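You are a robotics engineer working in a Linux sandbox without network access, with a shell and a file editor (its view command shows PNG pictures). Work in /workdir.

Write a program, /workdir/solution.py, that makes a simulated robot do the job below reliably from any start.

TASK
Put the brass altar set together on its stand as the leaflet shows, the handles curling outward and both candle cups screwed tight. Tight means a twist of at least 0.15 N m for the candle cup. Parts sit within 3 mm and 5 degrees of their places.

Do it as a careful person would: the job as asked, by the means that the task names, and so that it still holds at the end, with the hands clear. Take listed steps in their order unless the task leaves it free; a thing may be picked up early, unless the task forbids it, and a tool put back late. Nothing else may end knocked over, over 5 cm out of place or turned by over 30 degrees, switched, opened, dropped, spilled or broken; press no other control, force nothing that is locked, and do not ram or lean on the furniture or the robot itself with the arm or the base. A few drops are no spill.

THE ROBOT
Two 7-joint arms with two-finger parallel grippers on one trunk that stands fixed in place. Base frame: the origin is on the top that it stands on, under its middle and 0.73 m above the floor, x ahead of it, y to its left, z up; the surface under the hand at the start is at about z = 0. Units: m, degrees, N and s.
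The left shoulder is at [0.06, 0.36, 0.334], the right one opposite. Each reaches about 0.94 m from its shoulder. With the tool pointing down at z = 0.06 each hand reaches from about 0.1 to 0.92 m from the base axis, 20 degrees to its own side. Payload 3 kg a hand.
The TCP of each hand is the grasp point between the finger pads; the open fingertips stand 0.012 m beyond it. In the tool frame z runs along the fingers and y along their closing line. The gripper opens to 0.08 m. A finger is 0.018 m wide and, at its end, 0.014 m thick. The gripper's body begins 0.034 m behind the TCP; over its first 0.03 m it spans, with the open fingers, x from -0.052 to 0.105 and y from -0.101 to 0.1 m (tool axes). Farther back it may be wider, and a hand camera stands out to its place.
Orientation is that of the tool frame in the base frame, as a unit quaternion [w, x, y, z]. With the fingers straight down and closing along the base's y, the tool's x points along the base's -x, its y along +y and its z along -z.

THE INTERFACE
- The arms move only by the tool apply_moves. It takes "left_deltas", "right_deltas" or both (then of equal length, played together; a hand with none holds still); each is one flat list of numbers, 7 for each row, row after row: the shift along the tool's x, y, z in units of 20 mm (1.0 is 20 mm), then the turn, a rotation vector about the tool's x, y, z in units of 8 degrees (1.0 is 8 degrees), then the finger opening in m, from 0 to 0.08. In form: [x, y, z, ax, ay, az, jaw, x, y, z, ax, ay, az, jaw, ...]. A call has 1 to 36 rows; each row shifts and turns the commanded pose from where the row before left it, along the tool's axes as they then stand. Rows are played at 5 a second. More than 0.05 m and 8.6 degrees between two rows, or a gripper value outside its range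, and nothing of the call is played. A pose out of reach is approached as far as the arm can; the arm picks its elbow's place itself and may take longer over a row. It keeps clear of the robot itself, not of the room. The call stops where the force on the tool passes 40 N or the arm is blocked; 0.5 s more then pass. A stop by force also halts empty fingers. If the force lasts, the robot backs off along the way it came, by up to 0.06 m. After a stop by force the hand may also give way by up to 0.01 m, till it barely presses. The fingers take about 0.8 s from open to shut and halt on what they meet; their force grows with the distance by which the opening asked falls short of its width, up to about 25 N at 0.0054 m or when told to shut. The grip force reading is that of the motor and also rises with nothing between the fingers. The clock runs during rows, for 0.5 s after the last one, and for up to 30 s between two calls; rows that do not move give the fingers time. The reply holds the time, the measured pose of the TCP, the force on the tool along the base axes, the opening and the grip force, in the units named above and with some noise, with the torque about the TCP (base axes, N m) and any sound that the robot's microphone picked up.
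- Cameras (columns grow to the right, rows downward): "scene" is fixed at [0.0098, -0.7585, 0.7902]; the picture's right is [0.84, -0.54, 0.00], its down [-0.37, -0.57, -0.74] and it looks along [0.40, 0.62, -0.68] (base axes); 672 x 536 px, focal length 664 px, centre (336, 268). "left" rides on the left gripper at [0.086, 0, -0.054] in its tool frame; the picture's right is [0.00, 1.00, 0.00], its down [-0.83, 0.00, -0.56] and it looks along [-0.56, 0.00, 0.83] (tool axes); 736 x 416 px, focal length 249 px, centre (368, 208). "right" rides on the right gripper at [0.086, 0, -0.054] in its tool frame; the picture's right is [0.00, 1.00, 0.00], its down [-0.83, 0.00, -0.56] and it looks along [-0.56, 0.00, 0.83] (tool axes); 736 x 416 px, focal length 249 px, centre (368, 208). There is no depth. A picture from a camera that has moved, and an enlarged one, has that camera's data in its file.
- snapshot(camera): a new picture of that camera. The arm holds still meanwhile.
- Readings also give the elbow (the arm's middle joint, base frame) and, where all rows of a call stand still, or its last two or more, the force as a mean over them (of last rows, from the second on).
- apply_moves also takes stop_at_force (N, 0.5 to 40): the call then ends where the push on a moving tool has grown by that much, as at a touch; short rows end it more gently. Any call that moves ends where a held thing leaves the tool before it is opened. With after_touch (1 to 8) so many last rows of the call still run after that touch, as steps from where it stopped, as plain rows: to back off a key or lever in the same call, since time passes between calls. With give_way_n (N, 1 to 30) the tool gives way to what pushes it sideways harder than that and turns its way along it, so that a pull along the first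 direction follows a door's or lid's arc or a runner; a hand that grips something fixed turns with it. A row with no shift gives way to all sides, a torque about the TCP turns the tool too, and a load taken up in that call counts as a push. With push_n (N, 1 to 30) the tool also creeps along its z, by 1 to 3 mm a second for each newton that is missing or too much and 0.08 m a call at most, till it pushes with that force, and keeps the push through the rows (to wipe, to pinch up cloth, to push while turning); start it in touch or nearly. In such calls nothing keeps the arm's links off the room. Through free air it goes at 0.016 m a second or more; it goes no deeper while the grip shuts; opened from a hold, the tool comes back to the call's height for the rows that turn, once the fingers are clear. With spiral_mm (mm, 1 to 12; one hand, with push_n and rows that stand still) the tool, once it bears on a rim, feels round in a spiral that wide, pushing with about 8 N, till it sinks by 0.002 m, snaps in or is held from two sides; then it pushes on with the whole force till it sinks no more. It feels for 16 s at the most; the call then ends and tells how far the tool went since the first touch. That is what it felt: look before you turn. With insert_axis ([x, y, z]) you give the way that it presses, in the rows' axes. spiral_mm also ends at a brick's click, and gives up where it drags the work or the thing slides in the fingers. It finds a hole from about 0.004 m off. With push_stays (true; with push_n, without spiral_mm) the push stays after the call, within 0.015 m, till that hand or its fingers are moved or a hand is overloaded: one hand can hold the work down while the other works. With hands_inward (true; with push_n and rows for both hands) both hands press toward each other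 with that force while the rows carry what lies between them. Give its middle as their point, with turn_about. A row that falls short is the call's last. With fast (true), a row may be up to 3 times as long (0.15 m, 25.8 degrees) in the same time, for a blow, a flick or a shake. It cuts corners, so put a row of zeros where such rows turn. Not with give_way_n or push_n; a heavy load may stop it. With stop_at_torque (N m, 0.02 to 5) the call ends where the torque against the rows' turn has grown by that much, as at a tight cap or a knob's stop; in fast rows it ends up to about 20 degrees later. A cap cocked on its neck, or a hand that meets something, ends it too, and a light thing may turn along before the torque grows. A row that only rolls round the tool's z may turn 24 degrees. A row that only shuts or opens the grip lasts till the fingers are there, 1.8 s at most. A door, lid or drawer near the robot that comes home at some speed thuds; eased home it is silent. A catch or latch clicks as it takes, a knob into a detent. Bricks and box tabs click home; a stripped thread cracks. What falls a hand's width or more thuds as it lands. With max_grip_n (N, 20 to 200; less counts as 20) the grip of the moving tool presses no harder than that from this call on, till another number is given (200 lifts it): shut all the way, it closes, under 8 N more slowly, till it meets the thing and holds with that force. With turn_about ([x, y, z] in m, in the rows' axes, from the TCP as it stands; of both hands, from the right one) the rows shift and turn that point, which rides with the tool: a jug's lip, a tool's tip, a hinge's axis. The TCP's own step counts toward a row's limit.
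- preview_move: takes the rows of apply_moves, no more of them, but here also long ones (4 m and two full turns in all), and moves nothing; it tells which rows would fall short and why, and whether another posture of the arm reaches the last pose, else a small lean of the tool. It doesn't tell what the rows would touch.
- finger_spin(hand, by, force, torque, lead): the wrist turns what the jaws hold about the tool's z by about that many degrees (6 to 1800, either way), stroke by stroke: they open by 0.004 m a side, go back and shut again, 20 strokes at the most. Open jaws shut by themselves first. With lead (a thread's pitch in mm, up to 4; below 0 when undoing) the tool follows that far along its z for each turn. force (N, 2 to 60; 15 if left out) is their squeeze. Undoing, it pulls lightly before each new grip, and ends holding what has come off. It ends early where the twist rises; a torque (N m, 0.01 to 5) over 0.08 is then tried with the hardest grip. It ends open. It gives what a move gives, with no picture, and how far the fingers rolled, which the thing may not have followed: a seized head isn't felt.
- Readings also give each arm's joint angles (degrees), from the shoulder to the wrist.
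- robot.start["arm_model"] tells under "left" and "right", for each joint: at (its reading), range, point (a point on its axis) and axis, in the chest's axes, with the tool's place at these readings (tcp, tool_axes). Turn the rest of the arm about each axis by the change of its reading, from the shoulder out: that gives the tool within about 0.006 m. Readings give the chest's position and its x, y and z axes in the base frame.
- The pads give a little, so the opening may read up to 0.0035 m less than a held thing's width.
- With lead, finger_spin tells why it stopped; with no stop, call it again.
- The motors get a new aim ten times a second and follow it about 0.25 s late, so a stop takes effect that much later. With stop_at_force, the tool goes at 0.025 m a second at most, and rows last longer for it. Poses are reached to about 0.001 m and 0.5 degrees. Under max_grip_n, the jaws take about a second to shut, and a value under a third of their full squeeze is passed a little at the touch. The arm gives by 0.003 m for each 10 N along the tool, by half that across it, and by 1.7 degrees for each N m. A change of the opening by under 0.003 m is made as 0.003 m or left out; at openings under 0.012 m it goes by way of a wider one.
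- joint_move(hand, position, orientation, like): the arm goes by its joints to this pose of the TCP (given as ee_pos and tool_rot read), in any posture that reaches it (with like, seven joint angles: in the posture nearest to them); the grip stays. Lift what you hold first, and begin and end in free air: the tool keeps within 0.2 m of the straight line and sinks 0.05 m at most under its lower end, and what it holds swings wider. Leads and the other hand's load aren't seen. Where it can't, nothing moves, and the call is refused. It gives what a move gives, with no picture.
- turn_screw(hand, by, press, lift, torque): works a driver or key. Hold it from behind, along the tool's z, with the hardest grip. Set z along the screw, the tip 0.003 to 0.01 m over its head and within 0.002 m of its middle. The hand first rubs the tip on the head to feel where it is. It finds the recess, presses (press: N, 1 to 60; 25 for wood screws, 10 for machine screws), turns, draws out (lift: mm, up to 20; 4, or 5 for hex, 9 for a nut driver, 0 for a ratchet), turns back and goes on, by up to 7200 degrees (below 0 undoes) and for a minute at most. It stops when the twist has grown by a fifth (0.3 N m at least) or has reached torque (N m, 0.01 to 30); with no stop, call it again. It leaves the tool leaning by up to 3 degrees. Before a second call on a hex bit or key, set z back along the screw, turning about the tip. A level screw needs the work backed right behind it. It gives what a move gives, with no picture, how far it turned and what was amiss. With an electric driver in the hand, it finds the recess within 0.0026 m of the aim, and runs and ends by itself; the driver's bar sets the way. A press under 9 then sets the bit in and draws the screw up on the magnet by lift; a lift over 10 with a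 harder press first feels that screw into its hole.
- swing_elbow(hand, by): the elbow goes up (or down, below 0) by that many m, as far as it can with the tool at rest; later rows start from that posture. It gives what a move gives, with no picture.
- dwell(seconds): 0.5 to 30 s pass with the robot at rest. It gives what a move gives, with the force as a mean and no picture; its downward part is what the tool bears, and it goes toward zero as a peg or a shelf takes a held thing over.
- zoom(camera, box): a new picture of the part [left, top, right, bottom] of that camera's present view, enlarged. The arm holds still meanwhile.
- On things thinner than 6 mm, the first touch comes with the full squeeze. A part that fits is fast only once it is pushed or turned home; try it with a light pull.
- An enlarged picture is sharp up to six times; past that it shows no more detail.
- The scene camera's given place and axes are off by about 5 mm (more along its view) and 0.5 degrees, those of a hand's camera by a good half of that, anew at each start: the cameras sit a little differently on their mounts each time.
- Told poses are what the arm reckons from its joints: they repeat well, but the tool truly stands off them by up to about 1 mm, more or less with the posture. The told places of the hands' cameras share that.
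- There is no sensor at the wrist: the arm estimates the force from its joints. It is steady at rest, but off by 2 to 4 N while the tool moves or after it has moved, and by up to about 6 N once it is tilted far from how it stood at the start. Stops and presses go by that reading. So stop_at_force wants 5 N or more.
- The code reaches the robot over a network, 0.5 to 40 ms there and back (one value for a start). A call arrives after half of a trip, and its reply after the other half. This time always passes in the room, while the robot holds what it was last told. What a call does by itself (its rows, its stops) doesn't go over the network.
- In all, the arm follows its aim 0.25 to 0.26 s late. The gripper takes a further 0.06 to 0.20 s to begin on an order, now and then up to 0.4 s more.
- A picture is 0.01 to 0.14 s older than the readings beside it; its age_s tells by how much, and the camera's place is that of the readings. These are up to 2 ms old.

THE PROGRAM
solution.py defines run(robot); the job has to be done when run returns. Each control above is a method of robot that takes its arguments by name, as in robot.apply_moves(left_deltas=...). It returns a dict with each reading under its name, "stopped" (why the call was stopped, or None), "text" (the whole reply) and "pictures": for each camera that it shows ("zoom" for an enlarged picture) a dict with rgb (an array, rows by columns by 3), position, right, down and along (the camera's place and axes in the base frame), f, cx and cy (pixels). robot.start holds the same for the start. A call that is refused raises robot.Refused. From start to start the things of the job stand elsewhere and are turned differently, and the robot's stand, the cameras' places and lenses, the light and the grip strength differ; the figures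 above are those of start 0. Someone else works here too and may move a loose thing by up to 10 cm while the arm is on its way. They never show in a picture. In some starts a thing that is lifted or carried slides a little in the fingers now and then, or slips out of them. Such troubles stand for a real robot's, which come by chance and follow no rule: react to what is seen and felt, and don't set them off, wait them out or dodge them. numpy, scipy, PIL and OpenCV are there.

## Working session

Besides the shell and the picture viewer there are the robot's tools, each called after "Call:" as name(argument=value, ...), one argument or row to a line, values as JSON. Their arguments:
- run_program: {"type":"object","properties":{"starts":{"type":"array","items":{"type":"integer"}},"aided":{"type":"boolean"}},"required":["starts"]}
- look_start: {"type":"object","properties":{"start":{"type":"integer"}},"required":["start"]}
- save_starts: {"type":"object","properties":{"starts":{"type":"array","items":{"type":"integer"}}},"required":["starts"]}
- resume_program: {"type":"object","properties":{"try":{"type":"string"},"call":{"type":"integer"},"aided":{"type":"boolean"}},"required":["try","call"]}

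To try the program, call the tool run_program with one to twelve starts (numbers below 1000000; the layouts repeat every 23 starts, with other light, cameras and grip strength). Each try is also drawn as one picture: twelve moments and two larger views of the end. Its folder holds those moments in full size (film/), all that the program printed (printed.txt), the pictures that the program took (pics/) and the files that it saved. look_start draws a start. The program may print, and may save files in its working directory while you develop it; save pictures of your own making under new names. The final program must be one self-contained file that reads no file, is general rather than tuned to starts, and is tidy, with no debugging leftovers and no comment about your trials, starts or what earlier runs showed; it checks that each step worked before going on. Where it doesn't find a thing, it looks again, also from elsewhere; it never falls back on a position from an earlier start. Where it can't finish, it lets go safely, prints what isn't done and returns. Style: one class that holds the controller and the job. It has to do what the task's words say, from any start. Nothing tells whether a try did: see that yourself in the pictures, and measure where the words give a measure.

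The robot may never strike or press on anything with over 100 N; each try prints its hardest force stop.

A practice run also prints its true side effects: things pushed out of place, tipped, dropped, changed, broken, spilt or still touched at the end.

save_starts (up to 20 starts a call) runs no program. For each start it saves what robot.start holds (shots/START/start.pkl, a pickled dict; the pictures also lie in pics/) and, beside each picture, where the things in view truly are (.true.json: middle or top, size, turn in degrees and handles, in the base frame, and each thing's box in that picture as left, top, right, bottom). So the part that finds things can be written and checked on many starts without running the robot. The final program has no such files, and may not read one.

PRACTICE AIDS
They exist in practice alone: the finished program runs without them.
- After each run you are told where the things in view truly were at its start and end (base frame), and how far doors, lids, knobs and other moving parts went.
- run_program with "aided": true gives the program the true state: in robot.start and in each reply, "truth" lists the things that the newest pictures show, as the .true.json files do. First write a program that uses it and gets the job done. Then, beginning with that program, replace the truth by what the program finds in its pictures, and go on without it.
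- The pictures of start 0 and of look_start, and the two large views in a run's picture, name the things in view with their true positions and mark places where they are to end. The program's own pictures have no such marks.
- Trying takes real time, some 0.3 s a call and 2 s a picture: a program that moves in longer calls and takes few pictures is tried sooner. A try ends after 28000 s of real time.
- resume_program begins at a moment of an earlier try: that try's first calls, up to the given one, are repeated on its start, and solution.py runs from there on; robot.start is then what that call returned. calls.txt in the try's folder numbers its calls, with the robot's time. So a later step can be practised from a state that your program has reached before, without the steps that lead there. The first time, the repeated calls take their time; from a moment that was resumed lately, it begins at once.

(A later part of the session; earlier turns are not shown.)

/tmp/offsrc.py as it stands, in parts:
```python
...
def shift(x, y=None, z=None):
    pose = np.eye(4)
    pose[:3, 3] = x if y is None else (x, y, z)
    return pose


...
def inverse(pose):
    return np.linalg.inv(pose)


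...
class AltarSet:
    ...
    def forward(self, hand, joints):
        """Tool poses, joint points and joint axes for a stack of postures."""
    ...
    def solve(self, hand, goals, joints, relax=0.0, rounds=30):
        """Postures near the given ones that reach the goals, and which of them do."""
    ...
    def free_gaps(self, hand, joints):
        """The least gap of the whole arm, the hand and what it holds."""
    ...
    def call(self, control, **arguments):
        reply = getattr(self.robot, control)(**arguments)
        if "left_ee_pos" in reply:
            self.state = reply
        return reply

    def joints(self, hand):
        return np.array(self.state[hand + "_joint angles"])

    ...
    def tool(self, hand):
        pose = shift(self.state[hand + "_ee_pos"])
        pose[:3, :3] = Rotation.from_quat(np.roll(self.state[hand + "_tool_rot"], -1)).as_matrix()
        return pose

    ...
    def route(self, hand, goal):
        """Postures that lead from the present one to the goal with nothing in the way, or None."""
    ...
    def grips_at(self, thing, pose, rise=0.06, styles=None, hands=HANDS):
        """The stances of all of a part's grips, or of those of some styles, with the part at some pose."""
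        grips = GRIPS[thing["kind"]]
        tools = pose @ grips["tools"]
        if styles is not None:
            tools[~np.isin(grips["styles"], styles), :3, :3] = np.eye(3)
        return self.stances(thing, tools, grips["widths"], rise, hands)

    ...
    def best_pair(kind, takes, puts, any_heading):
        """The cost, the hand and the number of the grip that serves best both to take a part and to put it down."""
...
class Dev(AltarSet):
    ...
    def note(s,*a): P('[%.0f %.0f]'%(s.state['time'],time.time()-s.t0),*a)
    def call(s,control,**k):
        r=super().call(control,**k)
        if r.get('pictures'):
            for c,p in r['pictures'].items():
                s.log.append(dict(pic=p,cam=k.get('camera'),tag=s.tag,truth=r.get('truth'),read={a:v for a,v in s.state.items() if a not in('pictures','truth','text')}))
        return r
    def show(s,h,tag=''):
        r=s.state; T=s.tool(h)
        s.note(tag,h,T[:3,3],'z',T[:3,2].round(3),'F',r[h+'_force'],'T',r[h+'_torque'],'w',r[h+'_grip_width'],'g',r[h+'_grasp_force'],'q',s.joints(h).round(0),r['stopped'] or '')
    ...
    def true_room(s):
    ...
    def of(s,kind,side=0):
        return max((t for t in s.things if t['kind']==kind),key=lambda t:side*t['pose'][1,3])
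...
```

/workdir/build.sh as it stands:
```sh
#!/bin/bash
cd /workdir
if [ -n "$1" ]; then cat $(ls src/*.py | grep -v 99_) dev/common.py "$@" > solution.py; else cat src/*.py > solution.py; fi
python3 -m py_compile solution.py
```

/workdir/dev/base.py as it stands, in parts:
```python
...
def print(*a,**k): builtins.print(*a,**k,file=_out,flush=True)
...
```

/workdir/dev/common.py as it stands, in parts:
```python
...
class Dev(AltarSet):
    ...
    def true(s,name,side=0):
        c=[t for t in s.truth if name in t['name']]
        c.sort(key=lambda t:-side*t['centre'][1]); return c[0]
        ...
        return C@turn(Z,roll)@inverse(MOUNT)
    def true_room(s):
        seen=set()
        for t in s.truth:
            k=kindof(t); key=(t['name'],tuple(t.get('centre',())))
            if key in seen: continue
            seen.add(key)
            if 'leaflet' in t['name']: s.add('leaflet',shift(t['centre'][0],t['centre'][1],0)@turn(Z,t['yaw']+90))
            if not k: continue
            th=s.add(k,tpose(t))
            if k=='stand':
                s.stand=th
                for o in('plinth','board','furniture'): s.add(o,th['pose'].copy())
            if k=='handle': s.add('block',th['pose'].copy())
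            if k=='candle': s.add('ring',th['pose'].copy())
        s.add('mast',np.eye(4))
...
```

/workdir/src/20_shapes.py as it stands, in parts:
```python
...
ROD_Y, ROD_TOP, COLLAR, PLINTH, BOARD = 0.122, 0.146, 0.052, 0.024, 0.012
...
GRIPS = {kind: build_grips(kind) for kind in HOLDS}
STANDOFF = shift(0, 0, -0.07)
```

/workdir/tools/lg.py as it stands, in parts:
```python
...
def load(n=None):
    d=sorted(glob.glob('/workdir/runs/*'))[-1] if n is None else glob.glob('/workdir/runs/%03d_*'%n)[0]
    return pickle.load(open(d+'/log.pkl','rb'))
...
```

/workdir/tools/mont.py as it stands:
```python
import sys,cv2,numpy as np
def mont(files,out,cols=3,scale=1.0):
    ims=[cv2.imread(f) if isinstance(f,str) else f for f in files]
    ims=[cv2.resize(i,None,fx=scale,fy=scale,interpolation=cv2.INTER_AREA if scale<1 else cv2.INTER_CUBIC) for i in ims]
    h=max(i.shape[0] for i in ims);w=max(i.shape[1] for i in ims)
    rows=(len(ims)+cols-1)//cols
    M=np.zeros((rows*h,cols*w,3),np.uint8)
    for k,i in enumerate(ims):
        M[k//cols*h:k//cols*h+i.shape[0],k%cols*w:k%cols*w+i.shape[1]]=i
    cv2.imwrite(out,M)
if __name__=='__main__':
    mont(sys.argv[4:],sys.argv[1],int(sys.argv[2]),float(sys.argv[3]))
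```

```bash
cd /workdir && ls runs/011_start2 && cat runs/011_start2/out.txt | cut -c1-230 && wc -l runs/011_start2/calls.txt && tail -30 runs/011_start2/calls.txt | cut -c1-300
```

```text
calls.txt
film
film.png
log.pkl
out.txt
pics
printed.txt
solution.py
[32 22] calibrated left 0.9505400795906765 [ 0.335  -0.0043  0.0114] [-0.4991  0.1016 -1.6816]
[65 46] calibrated right 0.8984332793084819 [ 0.3345 -0.0061  0.0127] [-1.7674  0.222   1.7926]
[65 46] ===== censer plan 0.18043111058752662 left 0
[79 55] confirm censer 0.95 436 [-1.0964  0.147  -0.92  ] 0.6
[84 58] at grip None [ 0.3879  0.1504 -0.2262]
[86 62] shut left [0.4699 0.3952 0.1047] z [-0.008 -0.003 -1.   ] F [-0.5, 1.6, 2.7] T [-0.1, -0.13, -0.12] w 0.0513 g 25.2 q [  -1.    5.   -3.  154.    1.   21. -170.] 
[88 64] lifted left [0.4691 0.396  0.1641] z [-0.008 -0.003 -1.   ] F [-1.8, -0.8, -6.5] T [0.0, -0.21, -0.02] w 0.0513 g 24.9 q [  -2.   -5.   -4.  154.   -0.   32. -169.] 
[88 65] in hand censer 0.92 411 [-0.9117  0.4072  0.0195] [ 0.1857  0.1948 -0.1165] w 0.0513
[94 74] in hand censer 0.90 270 [ 0.0277 -0.0157 -0.0006] [-0.0663  0.0415  0.0699] w 0.0513
[94 74] confirm stand 0.92 508 [ 0.2336  1.4709 -0.9636] 0.2
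[97 78] above None [ 0.0852  0.0067 12.2717] ang 0.18
[97 78]  left [ 0.3361 -0.0044  0.1321] z [-0.008 -0.001 -1.   ] F [0.0, -0.9, -1.9] T [0.09, -0.17, 0.01] w 0.0513 g 24.7 q [  48.    6.    4.  146.    0.   28. -112.] 
[98 80] down stopped in row 5 (left hand): the force on the tool changed by as much as was asked; the commanded pose now lies on the row's line, as far along as the tool got [0.0852 0.3067 1.9717]
[98 80]  left [ 0.3361 -0.0041  0.1218] z [-0.008 -0.001 -1.   ] F [1.2, 1.1, -1.3] T [0.02, 0.18, 0.11] w 0.0513 g 25.1 q [  48.    8.    4.  146.   -0.   27. -112.] stopped in row 5 (left hand): the force on the tool changed by 
[98 81] in hand censer 0.92 273 [-0.0503  0.0515 -0.0518] [ 0.0938  0.3568 -0.0063] w 0.0513
[98 81] part in base [ 0.3202  0.613  17.0209]
[101 84] confirm censer 0.95 272 [-0.2476 -0.4177 -0.401 ] 0.4
[101 84] part in base [ 0.0744  0.1966 16.6175] lean 0.2
[101 84] ===== handle plan 0.3286458327479458 right 0
[115 94] confirm handle 1.00 97 [-0.525   0.0806 -0.0266] 0.3
[121 98] at grip None [-0.6137 -0.0438  0.4733]
[122 100] shut right [0.4496 0.0698 0.0617] z [ 0.001  0.001 -1.   ] F [-0.4, 0.7, -0.8] T [-0.02, -0.14, 0.09] w 0.0061 g 25.3 q [ 46.  31.   2. 120.  -2.  29. -41.] 
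[124 104] lifted right [0.4496 0.0692 0.1227] z [ 0.001  0.001 -1.   ] F [0.6, 1.6, -2.0] T [-0.13, 0.0, -0.09] w 0.0061 g 25.0 q [ 45.  23.   2. 121.  -2.  36. -41.] 
[124 104] in hand handle 0.94 214 [-0.1985  0.2628 -0.5334] [ 0.1435 -0.7937 -0.0274] w 0.0061
[126 107] in hand handle 0.75 68 [-0.0213  0.0754 -0.003 ] [0.0516 0.0352 0.0404] w 0.0061
[126 107] confirm censer 0.90 215 [-0.0729 -1.1614  0.9742] 0.0
[128 111] above None [ 0.1106  0.2425 15.0644] ang 0.04
[128 111]  right [0.3358 0.0402 0.1588] z [-0.004 -0.013 -1.   ] F [0.7, 3.5, 0.4] T [-0.34, 0.09, -0.03] w 0.0061 g 25.2 q [ 49.   6.   6. 140.  -2.  35. -33.] 
[130 116] down stopped in row 5 (right hand): the force on the tool changed by as much as was asked; the commanded pose now lies on the row's line, as far along as the tool got [ 0.4106  0.2425 -1.3356]
[130 116]  right [0.3361 0.0402 0.1424] z [-0.006 -0.011 -1.   ] F [-1.3, 2.0, 2.8] T [-0.04, -0.15, 0.12] w 0.0061 g 24.9 q [ 54.   9.   2. 140.  -1.  32. -34.] stopped in row 5 (right hand): the force on the tool changed by as m
[130 116] in hand handle 1.00 12 [-0.0042 -0.0761  0.0021] [-0.0299  0.015   0.008 ] w 0.0061
[130 116] part in base [ 0.3986 46.2934 65.9653]
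[133 122] confirm handle 0.00 0 [0. 0. 0.] 0.0
[133 122] part in base [ 0.3986 46.2934 65.9653] lean 0.3
[133 122] ===== handle plan 0.2955173938292065 left 0
[145 131] confirm handle 0.99 98 [ 0.109   0.0244 -0.0263] 0.5
[151 135] at grip None [-0.1874 -0.2828 -0.2273]
[152 136] shut left [ 0.4497 -0.0792  0.0622] z [ 0.004 -0.001 -1.   ] F [0.3, -0.7, 2.0] T [-0.18, 0.04, 0.18] w 0.0061 g 25.1 q [ 46.  32.   2. 119.  -2.  30. -41.] 
[154 140] lifted left [ 0.4498 -0.0788  0.1227] z [ 0.006 -0.    -1.   ] F [-1.1, 0.4, -1.2] T [-0.11, -0.25, -0.13] w 0.0061 g 24.6 q [ 46.  24.   3. 120.  -2.  36. -41.] 
[154 141] in hand handle 0.94 191 [-0.0473 -0.189   0.5375] [-0.2301 -0.5654  0.046 ] w 0.0061
[155 143] in hand handle 0.90 59 [-0.0177 -0.083  -0.0154] [-0.053   0.0079 -0.0167] w 0.0061
[155 143] confirm censer 0.91 194 [ 0.4154  0.2823 -0.368 ] 0.1
[158 148] above None [ 0.3359  0.3567 15.1952] ang 0.27
[158 148]  left [ 0.3362 -0.05    0.1602] z [-0.01   0.007 -1.   ] F [1.1, -0.2, -0.4] T [0.09, -0.02, -0.01] w 0.0061 g 25.3 q [ 49.   7.   7. 138.  -1.  35. -34.] 
[159 150] down stopped in row 3 (left hand): the force on the tool changed by as much as was asked; the commanded pose now lies on the row's line, as far along as the tool got [ 0.2359 -0.1433 11.2952]
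[159 150]  left [ 0.3361 -0.0505  0.1563] z [-0.01   0.007 -1.   ] F [-0.2, 0.8, 0.3] T [0.0, -0.12, -0.04] w 0.0061 g 25.1 q [ 54.   8.   2. 138.   0.  35. -35.] stopped in row 3 (left hand): the force on the tool changed by as m
[159 151] in hand handle 0.00 0 [ 0. -0. -0.] [-0. -0. -0.] w 0.0061
[159 151] part in base [  0.0371 -46.1747  78.5971]
[162 158] confirm handle 0.00 0 [0. 0. 0.] 0.0
[162 158] part in base [  0.0371 -46.1747  78.5971] lean 0.4
[162 159] ===== lid plan 0.25951956749726135 left -15
[169 165] confirm lid 0.82 240 [ 0.3437 -0.3716 -0.6965] 0.2
[175 169] at grip None [-0.2589  0.449   0.6562]
[176 171] shut left [ 0.3249 -0.4081  0.0551] z [-0.119 -0.237 -0.964] F [0.0, 0.2, 0.5] T [-0.06, -0.05, -0.09] w 0.0186 g 24.8 q [ 65.  67.   7.  57.   7.  47. -53.] 
[178 173] lifted left [ 0.3245 -0.4078  0.1159] z [-0.119 -0.237 -0.964] F [-0.3, -0.5, -1.8] T [-0.02, -0.12, -0.1] w 0.0186 g 24.7 q [ 65.  60.   7.  60.   6.  50. -52.] 
[178 173] in hand lid 0.81 218 [-0.1425  0.231   0.3056] [ 0.1726 -0.1097 -0.0518] w 0.0186
[178 174] travel refused: it found no way there; nothing moved
[183 180] in hand lid 0.79 107 [-0.0378 -0.1476  0.3003] [-0.0948 -0.1011  0.0202] w 0.0186
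[183 180] confirm censer 0.91 211 [ 0.1546  0.6947 -0.0305] 0.0
[186 183] above None [ 0.0108 -0.5499 10.6884] ang 0.37
[186 183]  left [ 0.3369 -0.0053  0.1784] z [-0.266  0.001 -0.964] F [-2.0, 1.4, 0.7] T [-0.18, -0.58, -0.13] w 0.0186 g 24.9 q [  44.    4.    6.  137.   15.   50. -141.] 
[187 186] down stopped in row 4 (left hand): the force on the tool changed by as much as was asked; the commanded pose now lies on the row's line, as far along as the tool got [ 0.3108 -0.1499 -0.6116]
[187 186]  left [ 0.3372 -0.0049  0.1671] z [-0.264  0.002 -0.965] F [-2.4, 1.6, 1.4] T [-0.22, -0.38, -0.01] w 0.0186 g 24.6 q [  43.    5.    6.  138.   15.   48. -141.] stopped in row 4 (left hand): the force on the tool change
[187 187] in hand lid 0.85 68 [-0.0538 -0.0821 -0.0769] [-0.135   0.33    0.0355] w 0.0186
[187 187] part in base [ 0.5374 -0.0882 94.4729]
[190 190] confirm lid 0.82 92 [ 0.1133 -0.0072 -0.0429] 0.1
[190 190] part in base [ 0.6392 -0.0375 94.4306] lean 0.1
[190 191] ===== stem plan 0.45673466032468285 right 0
[204 201] travel refused: it found no way there; nothing moved
[204 202] ===== stem plan 0.37500083406619916 left 0
[221 213] confirm stem 0.76 213 [-1.1532  0.4329 -0.2427] 1.1
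[227 217] at grip None [0.2644 0.1217 0.1395]
[228 219] shut left [ 0.4835 -0.2317  0.0776] z [-0.017  0.008 -1.   ] F [-0.7, 0.4, 3.5] T [0.01, -0.25, 0.09] w 0.0209 g 25.5 q [  53.   51.    2.   80.   -1.   51. -140.] 
[230 222] lifted left [ 0.4831 -0.2311  0.1378] z [-0.017  0.01  -1.   ] F [-0.3, 1.5, -3.2] T [-0.19, -0.04, -0.09] w 0.0209 g 25.1 q [  53.   45.    2.   80.   -1.   56. -140.] 
[230 222] in hand stem 0.95 193 [-0.0112 -0.0445  0.0376] [ 0.0473  0.9832 -0.0029] w 0.0209
[234 227] in hand stem 0.75 156 [0.2965 0.02   0.7825] [ 0.1006 -0.2683 -0.005 ] w 0.0206
[234 227] confirm stand 0.97 253 [ 0.2255 -0.2221 -0.1934] 0.0
[237 229] above None [-0.4462 -0.5347 96.9052] ang 0.36
[237 229]  left [ 0.3344 -0.1275  0.2271] z [-0.011  0.005 -1.   ] F [0.5, 0.4, 0.6] T [-0.13, -0.03, 0.0] w 0.0206 g 25.2 q [  59.   10.    2.  123.    0.   48. -164.] 
[242 236] down stopped in row 22 (left hand): the force on the tool changed by as much as was asked; the commanded pose now lies on the row's line, as far along as the tool got [ 0.9538 -0.5347  0.1052]
[242 236]  left [ 0.3358 -0.1275  0.1303] z [-0.01   0.006 -1.   ] F [-0.2, -0.6, 1.4] T [0.1, -0.22, -0.02] w 0.0206 g 25.1 q [  61.   20.   -1.  125.    1.   36. -165.] stopped in row 22 (left hand): the force on the tool change
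[242 237] in hand stem 0.89 83 [-0.0985 -0.0222 -0.0407] [ 0.0371 -0.4395  0.0013] w 0.0206
[242 237] part in base [   0.397  -122.2861   52.1498]
[244 239] confirm stem 0.70 91 [-0.1571 -0.3532  0.0542] 0.2
[244 239] part in base [   0.0367 -122.4252   52.2064] lean 0.4
[244 241] ===== pan plan 0.33470644320581494 right 0
[261 250] travel refused: it found no way there; nothing moved
[261 251] ===== pan plan 0.9453521544714527 left -20
[278 263] confirm pan 0.95 211 [ 0.3109  0.2477 -0.4745] 0.1
[284 267] at grip None [-0.6047  0.1359  0.4176]
[286 269] shut left [ 0.4062 -0.4008  0.0281] z [ 0.126 -0.313 -0.941] F [1.5, 1.5, 3.1] T [0.02, 0.09, -0.21] w 0.0539 g 25.3 q [65. 72.  2. 55. -1. 34. -2.] 
[288 272] lifted left [ 0.406  -0.401   0.0879] z [ 0.126 -0.313 -0.941] F [0.5, 0.3, -1.4] T [-0.09, 0.02, -0.05] w 0.0539 g 25.2 q [64. 64.  2. 61. -1. 36. -2.] 
[288 273] in hand pan 0.98 146 [-0.1345 -0.1248  0.1483] [-0.06    0.3129  0.0227] w 0.0539
[293 282] in hand pan 0.83 128 [-0.0845  0.0458  0.1345] [-0.1072  0.202   0.041 ] w 0.0539
[293 282] confirm stand 1.00 125 [ 0.0114  0.4433 -0.0806] 0.0
[296 285] above None [ 0.1386  0.1672 31.5379] ang 0.44
[296 285]  left [ 0.3344 -0.1251  0.1777] z [ 0.165 -0.301 -0.939] F [1.7, -0.8, 0.7] T [0.19, 0.12, -0.02] w 0.0539 g 25.2 q [ 58.  10.   2. 139.  -0.  10.   1.] 
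[298 289] down stopped in row 8 (left hand): the force on the tool changed by as much as was asked; the commanded pose now lies on the row's line, as far along as the tool got [-0.3614 -0.5328 -0.1621]
[298 289]  left [ 0.3339 -0.1258  0.146 ] z [ 0.167 -0.308 -0.937] F [-0.9, -1.6, 0.1] T [0.15, -0.05, 0.1] w 0.0539 g 24.9 q [ 61.  15.   0. 139.   2.   5.  -1.] stopped in row 8 (left hand): the force on the tool changed by as m
[298 290] in hand pan 0.90 87 [-0.1693 -0.0224 -0.0629] [-0.1017  0.6234  0.0387] w 0.0539
[298 290] part in base [  -0.3268 -122.5318  117.9466]
[301 293] confirm pan 0.84 165 [ 0.2831  0.5699 -0.6353] 1.0
[301 293] part in base [  -0.951  -122.4006  117.3128] lean 1.4
217 runs/011_start2/calls.txt
188 264.1 s joint_move
189 265.4 s joint_move
190 267.5 s joint_move
191 268.7 s apply_moves
192 271.1 s joint_move
193 272.6 s joint_move
194 275.2 s joint_move
195 276.7 s joint_move
196 278.4 s joint_move
197 278.4 s zoom
198 279.8 s apply_moves
199 281.9 s apply_moves
200 283.1 s apply_moves
201 284.3 s apply_moves
202 285.7 s apply_moves
203 287.5 s apply_moves
204 287.5 s zoom
205 288.6 s joint_move
206 290.0 s joint_move
207 291.5 s joint_move
208 292.9 s joint_move
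209 293.0 s zoom
210 294.0 s apply_moves
211 294.8 s apply_moves
212 295.6 s apply_moves
213 297.9 s apply_moves
214 297.9 s zoom
215 299.1 s apply_moves
216 300.8 s apply_moves
217 300.9 s zoom
```

```bash
cd /workdir && cat tools/off.py tools/lg.py tools/tab.py /tmp/t9.py; python3 -c "
import pickle
s=pickle.load(open('shots/2/start.pkl','rb'))
print(s['arm_model'])
"
```

```text
import sys,pickle,types,os,glob,time
sys.path.insert(0,'/workdir/tools')
from tab import truth
os.chdir('/tmp')
src=''.join(open(f).read() for f in sorted(glob.glob('/workdir/src/*.py')) if '99_' not in f)+open('/workdir/dev/common.py').read()
open('/tmp/offsrc.py','w').write(src)
exec(compile(src,'/tmp/offsrc.py','exec'))
def P(*a,**k): print(*a,**k)
def offline(s):
    d=pickle.load(open(f'/workdir/shots/{s%23}/start.pkl','rb')); d['truth']=[t for t in truth(s%23) if 'size' in t]
    return Dev(types.SimpleNamespace(start=d))
from lg import load
from mont import mont
def mkview(b,e):
    b.state=e['read']; b.tag=e['tag']; return b.view_of(e['cam'],e['pic'])
def overlay(b,view,bodies,others=()):
    im=np.ascontiguousarray(view['rgb'][...,::-1]).clip(0,255).astype(np.uint8)
    for body in bodies:
        hid=b.cover(view,[o for o in (*bodies,*others) if o is not body],b.project(view,body['pose'][:3,3])[1])
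        p,n=b.outline(view,body['kind'],body['pose'],hid)
        if len(p)<3: continue
        uv,d=b.project(view,carry(body['pose'],p))
        o,c=b.edges(view,body['kind'],uv,n,8)
        for a,nn,oo,cc in zip(uv,n,o,c):
            cv2.circle(im,(a*8).round().astype(int).tolist(),6,(255,255,0) if cc>.3 else (0,0,255),-1,cv2.LINE_AA,3)
            if cc>.3: cv2.line(im,(a*8).round().astype(int).tolist(),((a+nn*oo*5)*8).round().astype(int).tolist(),(255,0,255),1,cv2.LINE_AA,3)
    return im
import pickle,glob,cv2,numpy as np,sys
sys.path.insert(0,'/workdir/tools')
from mont import mont
def load(n=None):
    d=sorted(glob.glob('/workdir/runs/*'))[-1] if n is None else glob.glob('/workdir/runs/%03d_*'%n)[0]
    return pickle.load(open(d+'/log.pkl','rb'))
def img(e):
    im=np.ascontiguousarray(e['pic']['rgb'][...,::-1]); 
    cv2.putText(im,e['tag'],(5,18),0,0.6,(0,255,255),1); return im
if __name__=='__main__':
    L=load()
    mont([img(e) for e in L if 'full' not in e['tag'] and (len(sys.argv)<4 or any(t in e['tag'] for t in sys.argv[3:]))],'/workdir/pics/m1.png',int(sys.argv[1]),float(sys.argv[2]))
import json,sys,os
def truth(s):
    seen={}
    for c in ['scene','left','right']:
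        for t in json.load(open(f'/workdir/shots/{s}/pics/000_{c}.true.json'))['things']:
            p=t.get('centre') or t.get('top')
            seen[(t['name'],tuple(p) if p else ())]=t
    return [seen[k] for k in sorted(seen)]
if __name__=='__main__':
  for s in sorted(map(int,os.listdir('/workdir/shots'))):
    print('---',s)
    o=[]
    for t in truth(s):
        if 'size' not in t: print(t); continue
        if t['name'] in('red candle','censer handle','felt board'): continue
        o.append('%s %s y%d t%d'%(t['name'].split()[-1],' '.join('%.3f'%v for v in t['centre']),t['yaw'],t['tilt']))
    print(' | '.join(o))
exec(open('/workdir/tools/off.py').read())
print({k:len(g['costs']) for k,g in GRIPS.items()})
for k,g in GRIPS.items(): print(k,dict(zip(*[x.tolist() for x in np.unique(g['styles'],return_counts=True)])))
for s in (2,0,3,12):
    b=offline(s); b.true_room(); st=b.stand['pose']; print('start',s,st[:2,3])
    cen=st@shift(0,0,.015)
    for kind,side,goal,rise in [('censer',0,cen,.04),('handle',1,cen@shift(0,EAR_Y,.0673),.04),('handle',-1,cen@turn(Z,180)@shift(0,EAR_Y,.0673),.04),('lid',0,cen@shift(0,0,.095),.04)]+[(k,sd,st@shift(0,sd*ROD_Y,z),r) for k,z,r in(('stem',.052,.12),('pan',.118,.05),('cup',.136,.04),('candle',.152,.05)) for sd in(1,-1)]:
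        th=b.of(kind,side); t=time.time()
        T=b.grips_at(th,th['pose']); U=b.grips_at(th,goal,rise)
        c,h,i=b.best_pair(kind,T,U,kind in ROUND); g=GRIPS[kind]
        sty=lambda R:{hh[0]:sorted(set(g['styles'][np.isfinite(R[hh][0])].tolist())) for hh in HANDS}
        print(kind,side,'%.1fs'%(time.time()-t),'%.2f'%c,h,g['styles'][i],*(('\n   take',sty(T),'\n   put',sty(U)) if (s==2 and side>=0) or not np.isfinite(c) else ()))
        th['pose']=goal
{'left': {'at': [12.66, 3.45, 4.58, 117.08, -0.34, 59.52, 17.43], 'range': [[-164.0, 164.0], [-99.0, 99.0], [-164.0, 164.0], [6.0, 174.0], [-164.0, 164.0], [-33.0, 179.0], [-209.0, 119.0]], 'point': [[0.06, 0.36, 0.0], [0.06, 0.36, 0.0], [0.0786, 0.3558, 0.3155], [0.1572, 0.3314, 0.3105], [0.513, 0.2205, 0.1865], [0.513, 0.2205, 0.1865], [0.5969, 0.1942, 0.0795]], 'axis': [[0.0, 0.0, -1.0], [0.2191, 0.9757, 0.0], [-0.0588, 0.0132, -0.9982], [0.2961, 0.9551, -0.0048], [-0.822, 0.2574, 0.5079], [0.299, 0.9542, 0.0003], [0.0006, -0.0005, 1.0]], 'slides': [False, False, False, False, False, False, False], 'tcp': [0.5969, 0.1943, -0.0205], 'tool_axes': [[-1.0, -0.0004, 0.0006], [-0.0004, 1.0, 0.0006], [-0.0006, 0.0005, -1.0]]}, 'right': {'at': [13.47, -1.11, 4.53, 118.32, 0.05, 62.87, 18.01], 'range': [[-164.0, 164.0], [-99.0, 99.0], [-164.0, 164.0], [6.0, 174.0], [-164.0, 164.0], [-33.0, 179.0], [-209.0, 119.0]], 'point': [[0.06, -0.36, 0.0], [0.06, -0.36, 0.0], [0.054, -0.3614, 0.316], [0.1325, -0.3359, 0.3176], [0.4932, -0.2189, 0.2153], [0.4932, -0.2189, 0.2153], [0.5768, -0.1918, 0.1082]], 'axis': [[0.0, 0.0, 1.0], [-0.233, 0.9725, 0.0], [-0.0189, -0.0045, 0.9998], [-0.3091, 0.951, -0.0015], [0.846, 0.2742, -0.4573], [-0.3086, 0.9512, -0.0007], [-0.0011, -0.0011, -1.0]], 'slides': [False, False, False, False, False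, False, False], 'tcp': [0.5767, -0.1919, 0.0082], 'tool_axes': [[-1.0, 0.0006, 0.0011], [0.0006, 1.0, -0.0011], [-0.0011, -0.0011, -1.0]]}}
```

```bash
cd /workdir && sed -n 118,150p runs/011_start2/calls.txt | tr '\n' ';'; echo; sed -n 176,190p runs/011_start2/calls.txt | tr '\n' ';'; python3 tools/tab.py | grep -A1 -- '--- 2$'; cat runs/011_start2/printed.txt | tail -20 | cut -c1-400
```

```text
118 161.7 s apply_moves;119 161.7 s zoom;120 164.7 s apply_moves;121 166.3 s joint_move;122 167.7 s joint_move;123 169.1 s joint_move;124 169.1 s zoom;125 170.3 s apply_moves;126 172.4 s apply_moves;127 173.7 s apply_moves;128 174.8 s apply_moves;129 175.9 s apply_moves;130 177.9 s apply_moves;131 177.9 s zoom;132 179.6 s joint_move;133 181.1 s joint_move;134 182.5 s joint_move;135 183.4 s joint_move;136 183.4 s zoom;137 184.4 s apply_moves;138 185.2 s apply_moves;139 186.0 s apply_moves;140 187.4 s apply_moves;141 187.4 s zoom;142 188.6 s apply_moves;143 190.4 s apply_moves;144 190.4 s zoom;145 193.4 s joint_move;146 195.4 s joint_move;147 197.3 s joint_move;148 198.4 s apply_moves;149 200.4 s joint_move;150 202.2 s joint_move;
176 241.7 s zoom;177 242.7 s apply_moves;178 244.4 s apply_moves;179 244.5 s zoom;180 248.2 s joint_move;181 250.1 s joint_move;182 252.6 s joint_move;183 254.3 s joint_move;184 255.1 s apply_moves;185 257.4 s joint_move;186 259.1 s joint_move;187 260.7 s joint_move;188 264.1 s joint_move;189 265.4 s joint_move;190 267.5 s joint_move;--- 2
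leaflet 0.640 -0.005 0.133 y-90 t0 | censer 0.470 0.395 0.064 y-90 t0 | cup 0.387 0.412 0.026 y-170 t90 | cup 0.390 -0.254 0.026 y43 t90 | stem 0.297 0.390 0.045 y129 t0 | stem 0.483 -0.232 0.045 y-15 t0 | lid 0.324 -0.409 0.040 y94 t0 | pan 0.250 0.284 0.021 y105 t0 | pan 0.407 -0.402 0.021 y98 t0 | stand 0.335 -0.005 0.085 y-90 t0
```

```bash
cd /workdir && cat > dev/e12.py <<'EOF'
def jm(b,h,q,like=True):
    pose=b.forward(h,q)[0][0]
    k=dict(like=q.tolist()) if like else {}
    try:
        r=b.call('joint_move',hand=h,position=pose[:3,3].tolist(),orientation=np.roll(Rotation.from_matrix(pose[:3,:3]).as_quat(),1).tolist(),**k)
        b.note('ok',q.round(0),'->',b.joints(h).round(0),pose[:3,3],r['stopped'] or ''); return True
    except b.robot.Refused as e:
        b.note('refused',b.joints(h).round(0),'->',q.round(0),pose[:3,3],e); return False
def job(b):
    b.true_room()
    b.show('left'); b.show('right')
    th=b.of('stem',1); st=b.stand
    T=b.grips_at(th,th['pose']); U=b.grips_at(th,st['pose']@shift(0,ROD_Y,.052),.12)
    c,h,i=b.best_pair('stem',T,U,True); b.note(c,h,i,T[h][1][i])
    goal=b.solve(h,(th['pose']@GRIPS['stem']['tools'][i]@STANDOFF)[None],[T[h][1][i]])[0][0]
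    R=b.route(h,goal); b.note('route',R)
    for stn in R:
        s0=b.joints(h); n=int(np.abs(stn-s0).max()/6)+1
        for q in np.linspace(s0,stn,n+1)[1:]:
            b.note('gap',b.free_gaps(h,q))
            if not jm(b,h,q):
                p=b.forward(h,q)[0][0]; m=inverse(b.tool(h))@p
                rows=[*(m[:3,3]/.02),*(Rotation.from_matrix(m[:3,:3]).as_rotvec(degrees=True)/8),.08]
                try: b.note(b.robot.preview_move(**{h+'_deltas':[float(x) for x in rows]})['text'])
                except b.robot.Refused as e: b.note(e)
                jm(b,h,q,False)
EOF
./build.sh dev/e12.py
```

```text
(no output)
```

Call:
resume_program(
  try="011_start2",
  call=147,
  aided=true,
)

```text
start 2: the program crashed; ended at 198 s after 0 calls; force stops 0; side effects: none; picture: runs/012_start2/film.png
truly, at the start (base frame, m): brass censer middle [0.47, 0.395, 0.064], turned -90.0 degrees; censer handle middle [0.45, 0.077, 0.049], turned 90.0 degrees; censer handle middle [0.45, -0.087, 0.049], turned -90.0 degrees; censer lid middle [0.324, -0.409, 0.04], turned 94.0 degrees; candlestick stem middle [0.297, 0.39, 0.045], turned 129.0 degrees; drip pan middle [0.25, 0.284, 0.021], turned 105.0 degrees; red candle middle [0.45, 0.155, 0.05], turned -90.0 degrees; candlestick stem middle [0.483, -0.232, 0.045], turned -15.0 degrees; drip pan middle [0.407, -0.402, 0.021], turned 98.0 degrees; red candle middle [0.45, -0.165, 0.05], turned -90.0 degrees; candle cup middle [0.387, 0.412, 0.026], turned -170.0 degrees; candle cup middle [0.39, -0.254, 0.026], turned 43.0 degrees; altar set leaflet middle [0.64, -0.005, 0.133], turned -90.0 degrees; felt board middle [0.375, -0.005, 0.014], turned -90.0 degrees; rosewood stand middle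 [0.335, -0.005, 0.085], turned -90.0 degrees
truly, at the end (base frame, m): brass censer middle [0.336, -0.005, 0.081], turned -90.0 degrees; censer handle middle [0.336, 0.048, 0.13], turned 91.0 degrees; censer handle middle [0.336, -0.057, 0.13], turned -91.0 degrees; censer lid middle [0.336, -0.006, 0.152], turned 31.0 degrees; candlestick stem middle [0.297, 0.39, 0.045], turned 129.0 degrees; drip pan middle [0.25, 0.284, 0.021], turned 105.0 degrees; red candle middle [0.45, 0.155, 0.05], turned -90.0 degrees; candlestick stem middle [0.483, -0.232, 0.045], turned -15.0 degrees; drip pan middle [0.407, -0.402, 0.021], turned 98.0 degrees; red candle middle [0.45, -0.165, 0.05], turned -90.0 degrees; candle cup middle [0.387, 0.408, 0.026], turned -80.0 degrees; candle cup middle [0.392, -0.257, 0.026], turned -47.0 degrees
Traceback (most recent call last):
  File "solution.py", line 896, in run
    try: job(b)
         ~~~^^^
  File "solution.py", line 909, in job
    th=b.of('stem',1); st=b.stand
                          ^^^^^^^
AttributeError: 'Dev' object has no attribute 'stand'. Did you mean: 'state'?
```

```bash
cd /workdir && python3 - <<'EOF'
import re
s=open('dev/common.py').read()
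s=s.replace("""    def true_room(s):
        seen=set()""","""    def shot_truth(s,n):
        import json
        s.truth=[t for c in('scene','left','right') for t in json.load(open(f'/workdir/shots/{n%23}/pics/000_{c}.true.json'))['things'] if 'size' in t]
    def true_room(s):
        seen=set()""")
open('dev/common.py','w').write(s)
s=open('dev/e12.py').read()
s=s.replace("    b.true_room()","    b.shot_truth(2); b.true_room()")
open('dev/e12.py','w').write(s)
EOF
./build.sh dev/e12.py
```

```text
(no output)
```

Call:
resume_program(
  try="011_start2",
  call=147,
  aided=true,
)

```text
start 2: the program ran to its end; ended at 227 s after 33 calls; force stops 0; side effects: none; picture: runs/013_start2/film.png
truly, at the start (base frame, m): brass censer middle [0.47, 0.395, 0.064], turned -90.0 degrees; censer handle middle [0.45, 0.077, 0.049], turned 90.0 degrees; censer handle middle [0.45, -0.087, 0.049], turned -90.0 degrees; censer lid middle [0.324, -0.409, 0.04], turned 94.0 degrees; candlestick stem middle [0.297, 0.39, 0.045], turned 129.0 degrees; drip pan middle [0.25, 0.284, 0.021], turned 105.0 degrees; red candle middle [0.45, 0.155, 0.05], turned -90.0 degrees; candlestick stem middle [0.483, -0.232, 0.045], turned -15.0 degrees; drip pan middle [0.407, -0.402, 0.021], turned 98.0 degrees; red candle middle [0.45, -0.165, 0.05], turned -90.0 degrees; candle cup middle [0.387, 0.412, 0.026], turned -170.0 degrees; candle cup middle [0.39, -0.254, 0.026], turned 43.0 degrees; altar set leaflet middle [0.64, -0.005, 0.133], turned -90.0 degrees; felt board middle [0.375, -0.005, 0.014], turned -90.0 degrees; rosewood stand middle [0.335, -0.005, 0.085], turned -90.0 degrees
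truly, at the end (base frame, m): brass censer middle [0.336, -0.005, 0.081], turned -90.0 degrees; censer handle middle [0.336, 0.048, 0.13], turned 91.0 degrees; censer handle middle [0.336, -0.057, 0.13], turned -91.0 degrees; censer lid middle [0.336, -0.006, 0.152], turned 31.0 degrees; candlestick stem middle [0.297, 0.39, 0.045], turned 129.0 degrees; drip pan middle [0.25, 0.284, 0.021], turned 105.0 degrees; red candle middle [0.45, 0.155, 0.05], turned -90.0 degrees; candlestick stem middle [0.483, -0.232, 0.045], turned -15.0 degrees; drip pan middle [0.407, -0.402, 0.021], turned 98.0 degrees; red candle middle [0.45, -0.165, 0.05], turned -90.0 degrees; candle cup middle [0.387, 0.408, 0.026], turned -80.0 degrees; candle cup middle [0.392, -0.257, 0.026], turned -47.0 degrees; herb spinner crank middle [0.503, 0.735, 0.248], turned to -0.0 degrees (shut 0.0, open 360.0); rosewood stand middle [0.335, -0.005, 0.085], turned -90.0 degrees; felt board middle [0.375, -0.005, 0.014], turned -90.0 degrees
truly, parts that move: herb spinner crank turns from 0 (shut) to 360 (open) degrees: -0 at the start, -0 to -0 on the way, -0 at the end
```

```bash
cd /workdir && cat $(ls -d runs/* | tail -1)/out.txt | cut -c1-330
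```

```text
[198 0]  left [0.2693 0.6194 0.5004] z [ 0.001 -0.002 -1.   ] F [2.0, 1.1, 0.1] T [-0.21, 0.05, 0.05] w 0.0365 g 0.2 q [-52. -40.   0. 131.   0.  89.  -1.] 
[198 0]  right [ 0.2699 -0.6198  0.5   ] z [ 0.001 -0.003 -1.   ] F [1.0, 1.7, -0.1] T [-0.26, 0.21, -0.09] w 0.0241 g 0.1 q [-52. -40.   0. 131.   0.  89.  -1.] 
[198 1] 0.4567336528640692 right 9 [  64.6585   65.8426   14.7599   53.0542  -15.174    62.6698 -186.0927]
[198 1] route [array([  64.1802,   59.6207,   15.5728,   54.0518,  -14.4784,   67.9253, -186.2568])]
[198 1] gap [0.04]
[200 3] ok [-48. -37.   1. 128.  -0.  88.  -7.] -> [-48. -37.   1. 128.  -0.  88.  -7.] [ 0.2993 -0.6176  0.502 ] 
[200 3] gap [0.04]
[201 3] ok [-44. -33.   1. 126.  -1.  88. -13.] -> [-42. -33.   0. 126.  -2.  88. -12.] [ 0.3298 -0.6124  0.5034] 
[201 3] gap [0.04]
[202 4] ok [-40. -30.   2. 123.  -1.  87. -19.] -> [-39. -30.   1. 123.  -2.  87. -19.] [ 0.361  -0.6042  0.5038] 
[202 4] gap [0.04]
[203 4] ok [-37. -27.   2. 121.  -2.  86. -25.] -> [-36. -27.   2. 121.  -2.  86. -25.] [ 0.3926 -0.5928  0.5031] 
[203 4] gap [0.04]
[204 5] ok [-33. -24.   3. 118.  -2.  86. -31.] -> [-33. -24.   3. 118.  -2.  86. -31.] [ 0.4242 -0.5781  0.5015] 
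[204 5] gap [0.04]
[205 6] ok [-29. -21.   3. 116.  -3.  85. -37.] -> [-30. -21.   4. 116.  -3.  85. -37.] [ 0.4554 -0.5601  0.4989] 
[205 6] gap [0.04]
[205 6] ok [-25. -17.   4. 113.  -3.  84. -43.] -> [-27. -18.   5. 113.  -3.  84. -44.] [ 0.4858 -0.5387  0.4953] 
[205 6] gap [0.04]
[206 7] ok [-22. -14.   4. 111.  -4.  84. -49.] -> [-24. -14.   7. 111.  -3.  84. -49.] [ 0.5151 -0.5139  0.4906] 
[206 7] gap [0.04]
[207 7] ok [-18. -11.   5. 108.  -4.  83. -55.] -> [-22. -11.   8. 108.  -4.  83. -55.] [ 0.5429 -0.4858  0.4849] 
[207 7] gap [0.04]
[208 8] ok [-14.  -8.   5. 106.  -5.  82. -61.] -> [-19.  -8.  10. 106.  -4.  82. -62.] [ 0.5688 -0.4544  0.4783] 
[208 8] gap [0.04]
[209 8] ok [-10.  -5.   6. 104.  -5.  82. -67.] -> [-17.  -5.  12. 103.  -5.  82. -67.] [ 0.5924 -0.4201  0.4706] 
[209 8] gap [0.04]
[210 9] ok [ -7.  -1.   6. 101.  -6.  81. -73.] -> [-14.  -1.  14. 101.  -5.  81. -73.] [ 0.6133 -0.3829  0.4619] 
[210 9] gap [0.04]
[211 10] ok [ -3.   2.   7.  99.  -6.  80. -79.] -> [-12.   2.  16.  98.  -6.  81. -79.] [ 0.6313 -0.3431  0.4523] 
[211 10] gap [0.04]
[212 10] ok [  1.   5.   7.  96.  -6.  80. -85.] -> [  0.   5.   8.  96.  -7.  80. -85.] [ 0.6459 -0.3011  0.4418] 
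[212 10] gap [0.04]
[213 11] ok [  4.   8.   8.  94.  -7.  79. -91.] -> [  2.   8.  10.  93.  -7.  79. -90.] [ 0.657  -0.257   0.4303] 
[213 11] gap [0.04]
[214 11] ok [  8.  11.   8.  91.  -7.  78. -97.] -> [  4.  12.  13.  91.  -8.  78. -96.] [ 0.6644 -0.2113  0.418 ] 
[214 11] gap [0.04]
[215 12] ok [  12.   15.    9.   89.   -8.   77. -103.] -> [  11.   15.   10.   88.   -8.   78. -102.] [ 0.6677 -0.1644  0.4048] 
[215 12] gap [0.04]
[216 12] ok [  16.   18.    9.   86.   -8.   77. -109.] -> [  13.   18.   12.   86.   -9.   77. -108.] [ 0.6669 -0.1167  0.3907] 
[216 12] gap [0.04]
[216 13] ok [  19.   21.   10.   84.   -9.   76. -115.] -> [  18.   21.   11.   83.   -9.   76. -114.] [ 0.6618 -0.0685  0.3759] 
[216 13] gap [0.04]
[217 14] ok [  23.   24.   10.   81.   -9.   75. -121.] -> [  23.   24.   10.   81.   -9.   76. -121.] [ 0.6525 -0.0203  0.3602] 
[217 14] gap [0.04]
[218 14] ok [  27.   28.   11.   79.  -10.   75. -127.] -> [  25.   28.   13.   79.  -11.   75. -126.] [0.6388 0.0274 0.3439] 
[218 14] gap [0.04]
[219 15] ok [  31.   31.   11.   76.  -10.   74. -133.] -> [  31.   31.   11.   76.  -10.   74. -132.] [0.6209 0.0742 0.3268] 
[219 15] gap [0.04]
[220 15] ok [  34.   34.   12.   74.  -11.   73. -139.] -> [  35.   34.   10.   74.  -10.   73. -139.] [0.5988 0.1196 0.3091] 
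[220 15] gap [0.04]
[221 16] ok [  38.   37.   12.   71.  -11.   73. -144.] -> [  38.   38.   13.   71.  -12.   73. -144.] [0.5727 0.1634 0.2908] 
[221 16] gap [0.04]
[222 17] ok [  42.   40.   13.   69.  -12.   72. -150.] -> [  40.   41.   15.   69.  -14.   72. -150.] [0.5427 0.2049 0.2718] 
[222 17] gap [0.04]
[223 17] ok [  46.   44.   13.   66.  -12.   71. -156.] -> [  46.   44.   12.   67.  -12.   71. -157.] [0.509  0.244  0.2524] 
[223 17] gap [0.04]
[224 18] ok [  49.   47.   14.   64.  -13.   71. -162.] -> [  49.   47.   15.   64.  -14.   71. -162.] [0.4721 0.2802 0.2324] 
[224 18] gap [0.04]
[225 18] ok [  53.   50.   14.   61.  -13.   70. -168.] -> [  53.   50.   14.   61.  -13.   70. -169.] [0.432  0.3131 0.2119] 
[225 18] gap [0.04]
[226 19] ok [  57.   53.   15.   59.  -14.   69. -174.] -> [  56.   54.   16.   59.  -15.   70. -174.] [0.3892 0.3426 0.191 ] 
[226 19] gap [0.04]
[226 19] ok [  60.   56.   15.   57.  -14.   69. -180.] -> [  59.   57.   18.   56.  -17.   69. -180.] [0.3441 0.3683 0.1697] 
[226 19] gap [0.0303]
[226 19] refused [  59.   57.   18.   56.  -17.   69. -180.] -> [  64.   60.   16.   54.  -14.   68. -186.] [0.297 0.39  0.148] it found no way there; nothing moved
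[226 19] right hand would fall short: row 1 (row 1: the arm would meet the other arm; short by 0.028 m and 5.0 degrees; no clear posture reaches the last pose from here; it does with the tool turned by [23.0, 19.0, 0.0] degrees about the base axes)
[226 19] refused [  59.   57.   18.   56.  -17.   69. -180.] -> [  64.   60.   16.   54.  -14.   68. -186.] [0.297 0.39  0.148] it found no way there; nothing moved
```

```bash
cd /workdir && cat > dev/e13.py <<'EOF'
def jm(b,h,q,like=True):
    q=np.array(q,float)
    pose=b.forward(h,q)[0][0]
    k=dict(like=q.tolist()) if like else {}
    try:
        r=b.call('joint_move',hand=h,position=pose[:3,3].tolist(),orientation=np.roll(Rotation.from_matrix(pose[:3,:3]).as_quat(),1).tolist(),**k)
        b.note('ok',q.round(0),'->',b.joints(h).round(0),pose[:3,3],r['stopped'] or ''); return True
    except b.robot.Refused as e:
        b.note('refused',b.joints(h).round(0),'->',q.round(0),pose[:3,3],e); return False
def pv(b,h,p,n=20):
    m=inverse(b.tool(h))@p; spin=Rotation.from_matrix(m[:3,:3]).as_rotvec()
    rows=[float(v) for i in range(n) for v in (*(Rotation.from_rotvec(-spin*i/n).apply(m[:3,3])/n/.02),*(np.degrees(spin)/n/8),.08)]
    try: t=b.robot.preview_move(**{h+'_deltas':rows})['text']
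    except b.robot.Refused as e: t=str(e)
    return t
def job(b):
    b.shot_truth(2); b.true_room(); h='right'
    for park in (None,(-52,-40,0,100,0,89,0),(-90,-40,0,100,0,89,0),(-90,-40,0,131,0,89,0),(-120,-20,0,110,0,89,0)):
        if park is not None: jm(b,'left',park)
        T=b.tool(h)
        for d in ((-.2,0,0),(0,.2,0),(0,0,.2),(-.14,.14,0),(0,0,-.1)):
            b.note(d,pv(b,h,shift(d)@T)[:150])
EOF
./build.sh dev/e13.py
```

```text
(no output)
```

Call:
resume_program(
  try="013_start2",
  call=177,
)

```text
start 2: the program ran to its end; ended at 230 s after 29 calls; force stops 0; side effects: none; picture: runs/014_start2/film.png
truly, at the start (base frame, m): brass censer middle [0.47, 0.395, 0.064], turned -90.0 degrees; censer handle middle [0.45, 0.077, 0.049], turned 90.0 degrees; censer handle middle [0.45, -0.087, 0.049], turned -90.0 degrees; censer lid middle [0.324, -0.409, 0.04], turned 94.0 degrees; candlestick stem middle [0.297, 0.39, 0.045], turned 129.0 degrees; drip pan middle [0.25, 0.284, 0.021], turned 105.0 degrees; red candle middle [0.45, 0.155, 0.05], turned -90.0 degrees; candlestick stem middle [0.483, -0.232, 0.045], turned -15.0 degrees; drip pan middle [0.407, -0.402, 0.021], turned 98.0 degrees; red candle middle [0.45, -0.165, 0.05], turned -90.0 degrees; candle cup middle [0.387, 0.412, 0.026], turned -170.0 degrees; candle cup middle [0.39, -0.254, 0.026], turned 43.0 degrees; altar set leaflet middle [0.64, -0.005, 0.133], turned -90.0 degrees; felt board middle [0.375, -0.005, 0.014], turned -90.0 degrees; rosewood stand middle [0.335, -0.005, 0.085], turned -90.0 degrees
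truly, at the end (base frame, m): brass censer middle [0.336, -0.005, 0.081], turned -90.0 degrees; censer handle middle [0.336, 0.048, 0.13], turned 91.0 degrees; censer handle middle [0.336, -0.057, 0.13], turned -91.0 degrees; censer lid middle [0.336, -0.006, 0.152], turned 31.0 degrees; candlestick stem middle [0.297, 0.39, 0.045], turned 129.0 degrees; drip pan middle [0.25, 0.284, 0.021], turned 105.0 degrees; red candle middle [0.45, 0.155, 0.05], turned -90.0 degrees; candlestick stem middle [0.483, -0.232, 0.045], turned -15.0 degrees; drip pan middle [0.407, -0.402, 0.021], turned 98.0 degrees; red candle middle [0.45, -0.165, 0.05], turned -90.0 degrees; candle cup middle [0.387, 0.408, 0.026], turned -80.0 degrees; candle cup middle [0.392, -0.257, 0.026], turned -47.0 degrees; rosewood stand middle [0.335, -0.005, 0.085], turned -90.0 degrees; herb spinner crank middle [0.503, 0.735, 0.248], turned to -0.0 degrees (shut 0.0, open 360.0); felt board middle [0.375, -0.005, 0.014], turned -90.0 degrees
truly, parts that move: herb spinner crank turns from 0 (shut) to 360 (open) degrees: -0 at the start, -0 to -0 on the way, -0 at the end
```

```bash
cd /workdir && tail -4 runs/013_start2/calls.txt; cat $(ls -d runs/* | tail -1)/out.txt | cut -c1-330
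```

```text
175 224.7 s joint_move
176 225.6 s joint_move
177 226.5 s joint_move
178 226.5 s preview_move
[226 0] (-0.2, 0, 0) right hand would fall short: row 4, 5, 6, 7, 8, 9, 10, 11, 12, 13, 14, 15, 16, 17, 18, 19, 20 (row 4: the arm would meet the other arm; short by 0.01 
[226 0] (0, 0.2, 0) right hand would fall short: row 3, 4, 5, 6, 7, 8, 9, 10, 11, 12, 13, 14, 15, 16, 17, 18, 19, 20 (row 3: the arm is stretched; short by 0.004 m and 0.
[226 1] (0, 0, 0.2) right hand would fall short: row 16, 18, 20 (row 16: the arm is stretched; short by 0.01 m and 0.0 degrees; no clear posture reaches the last pose fro
[226 1] (-0.14, 0.14, 0) right hand would fall short: row 4, 5, 6, 7, 8, 9, 10, 11, 12, 13, 14, 15, 16, 17, 18, 19, 20 (row 4: the arm would meet the other arm; short by 0.01 
[226 1] (0, 0, -0.1) every row is in reach
[229 2] ok [-52. -40.   0. 100.   0.  89.   0.] -> [-50. -40.  -1. 100.  -1.  89.   1.] [0.2653 0.6228 0.7606] 
[229 3] (-0.2, 0, 0) right hand would fall short: row 4, 5, 6, 7, 8, 9, 10, 11, 12, 13, 14, 15, 16, 17, 18, 19, 20 (row 4: the arm would meet the other arm; short by 0.009
[229 3] (0, 0.2, 0) right hand would fall short: row 3, 4, 5, 6, 7, 8, 9, 10, 11, 12, 13, 14, 15, 16, 17, 18, 19, 20 (row 3: the arm is stretched; short by 0.004 m and 0.
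[229 3] (0, 0, 0.2) right hand would fall short: row 16, 18, 20 (row 16: the arm is stretched; short by 0.01 m and 0.0 degrees; no clear posture reaches the last pose fro
[229 3] (-0.14, 0.14, 0) right hand would fall short: row 4, 5, 6, 7, 8, 9, 10, 11, 12, 13, 14, 15, 16, 17, 18, 19, 20 (row 4: the arm would meet the other arm; short by 0.01 
[229 3] (0, 0, -0.1) every row is in reach
[229 3] refused [-50. -40.  -1. 100.  -1.  89.   1.] -> [-90. -40.   0. 100.   0.  89.   0.] [0.0599 0.6935 0.7606] it found no way there; nothing moved
[229 3] (-0.2, 0, 0) right hand would fall short: row 4, 5, 6, 7, 8, 9, 10, 11, 12, 13, 14, 15, 16, 17, 18, 19, 20 (row 4: the arm would meet the other arm; short by 0.009
[229 4] (0, 0.2, 0) right hand would fall short: row 3, 4, 5, 6, 7, 8, 9, 10, 11, 12, 13, 14, 15, 16, 17, 18, 19, 20 (row 3: the arm is stretched; short by 0.004 m and 0.
[229 4] (0, 0, 0.2) right hand would fall short: row 16, 18, 20 (row 16: the arm is stretched; short by 0.01 m and 0.0 degrees; no clear posture reaches the last pose fro
[229 4] (-0.14, 0.14, 0) right hand would fall short: row 4, 5, 6, 7, 8, 9, 10, 11, 12, 13, 14, 15, 16, 17, 18, 19, 20 (row 4: the arm would meet the other arm; short by 0.01 
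[229 4] (0, 0, -0.1) every row is in reach
[229 4] refused [-50. -40.  -1. 100.  -1.  89.   1.] -> [-90. -40.   0. 131.   0.  89.   0.] [0.0599 0.6935 0.498 ] it found no way there; nothing moved
[229 4] (-0.2, 0, 0) right hand would fall short: row 4, 5, 6, 7, 8, 9, 10, 11, 12, 13, 14, 15, 16, 17, 18, 19, 20 (row 4: the arm would meet the other arm; short by 0.009
[229 4] (0, 0.2, 0) right hand would fall short: row 3, 4, 5, 6, 7, 8, 9, 10, 11, 12, 13, 14, 15, 16, 17, 18, 19, 20 (row 3: the arm is stretched; short by 0.004 m and 0.
[229 5] (0, 0, 0.2) right hand would fall short: row 16, 18, 20 (row 16: the arm is stretched; short by 0.01 m and 0.0 degrees; no clear posture reaches the last pose fro
[229 5] (-0.14, 0.14, 0) right hand would fall short: row 4, 5, 6, 7, 8, 9, 10, 11, 12, 13, 14, 15, 16, 17, 18, 19, 20 (row 4: the arm would meet the other arm; short by 0.01 
[229 5] (0, 0, -0.1) every row is in reach
[229 5] refused [-50. -40.  -1. 100.  -1.  89.   1.] -> [-120.  -20.    0.  110.    0.   89.    0.] [-0.1626  0.7454  0.5363] it found no way there; nothing moved
[229 6] (-0.2, 0, 0) right hand would fall short: row 4, 5, 6, 7, 8, 9, 10, 11, 12, 13, 14, 15, 16, 17, 18, 19, 20 (row 4: the arm would meet the other arm; short by 0.009
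[229 6] (0, 0.2, 0) right hand would fall short: row 3, 4, 5, 6, 7, 8, 9, 10, 11, 12, 13, 14, 15, 16, 17, 18, 19, 20 (row 3: the arm is stretched; short by 0.004 m and 0.
[229 6] (0, 0, 0.2) right hand would fall short: row 16, 18, 20 (row 16: the arm is stretched; short by 0.01 m and 0.0 degrees; no clear posture reaches the last pose fro
[229 6] (-0.14, 0.14, 0) right hand would fall short: row 4, 5, 6, 7, 8, 9, 10, 11, 12, 13, 14, 15, 16, 17, 18, 19, 20 (row 4: the arm would meet the other arm; short by 0.01 
[229 6] (0, 0, -0.1) every row is in reach
```

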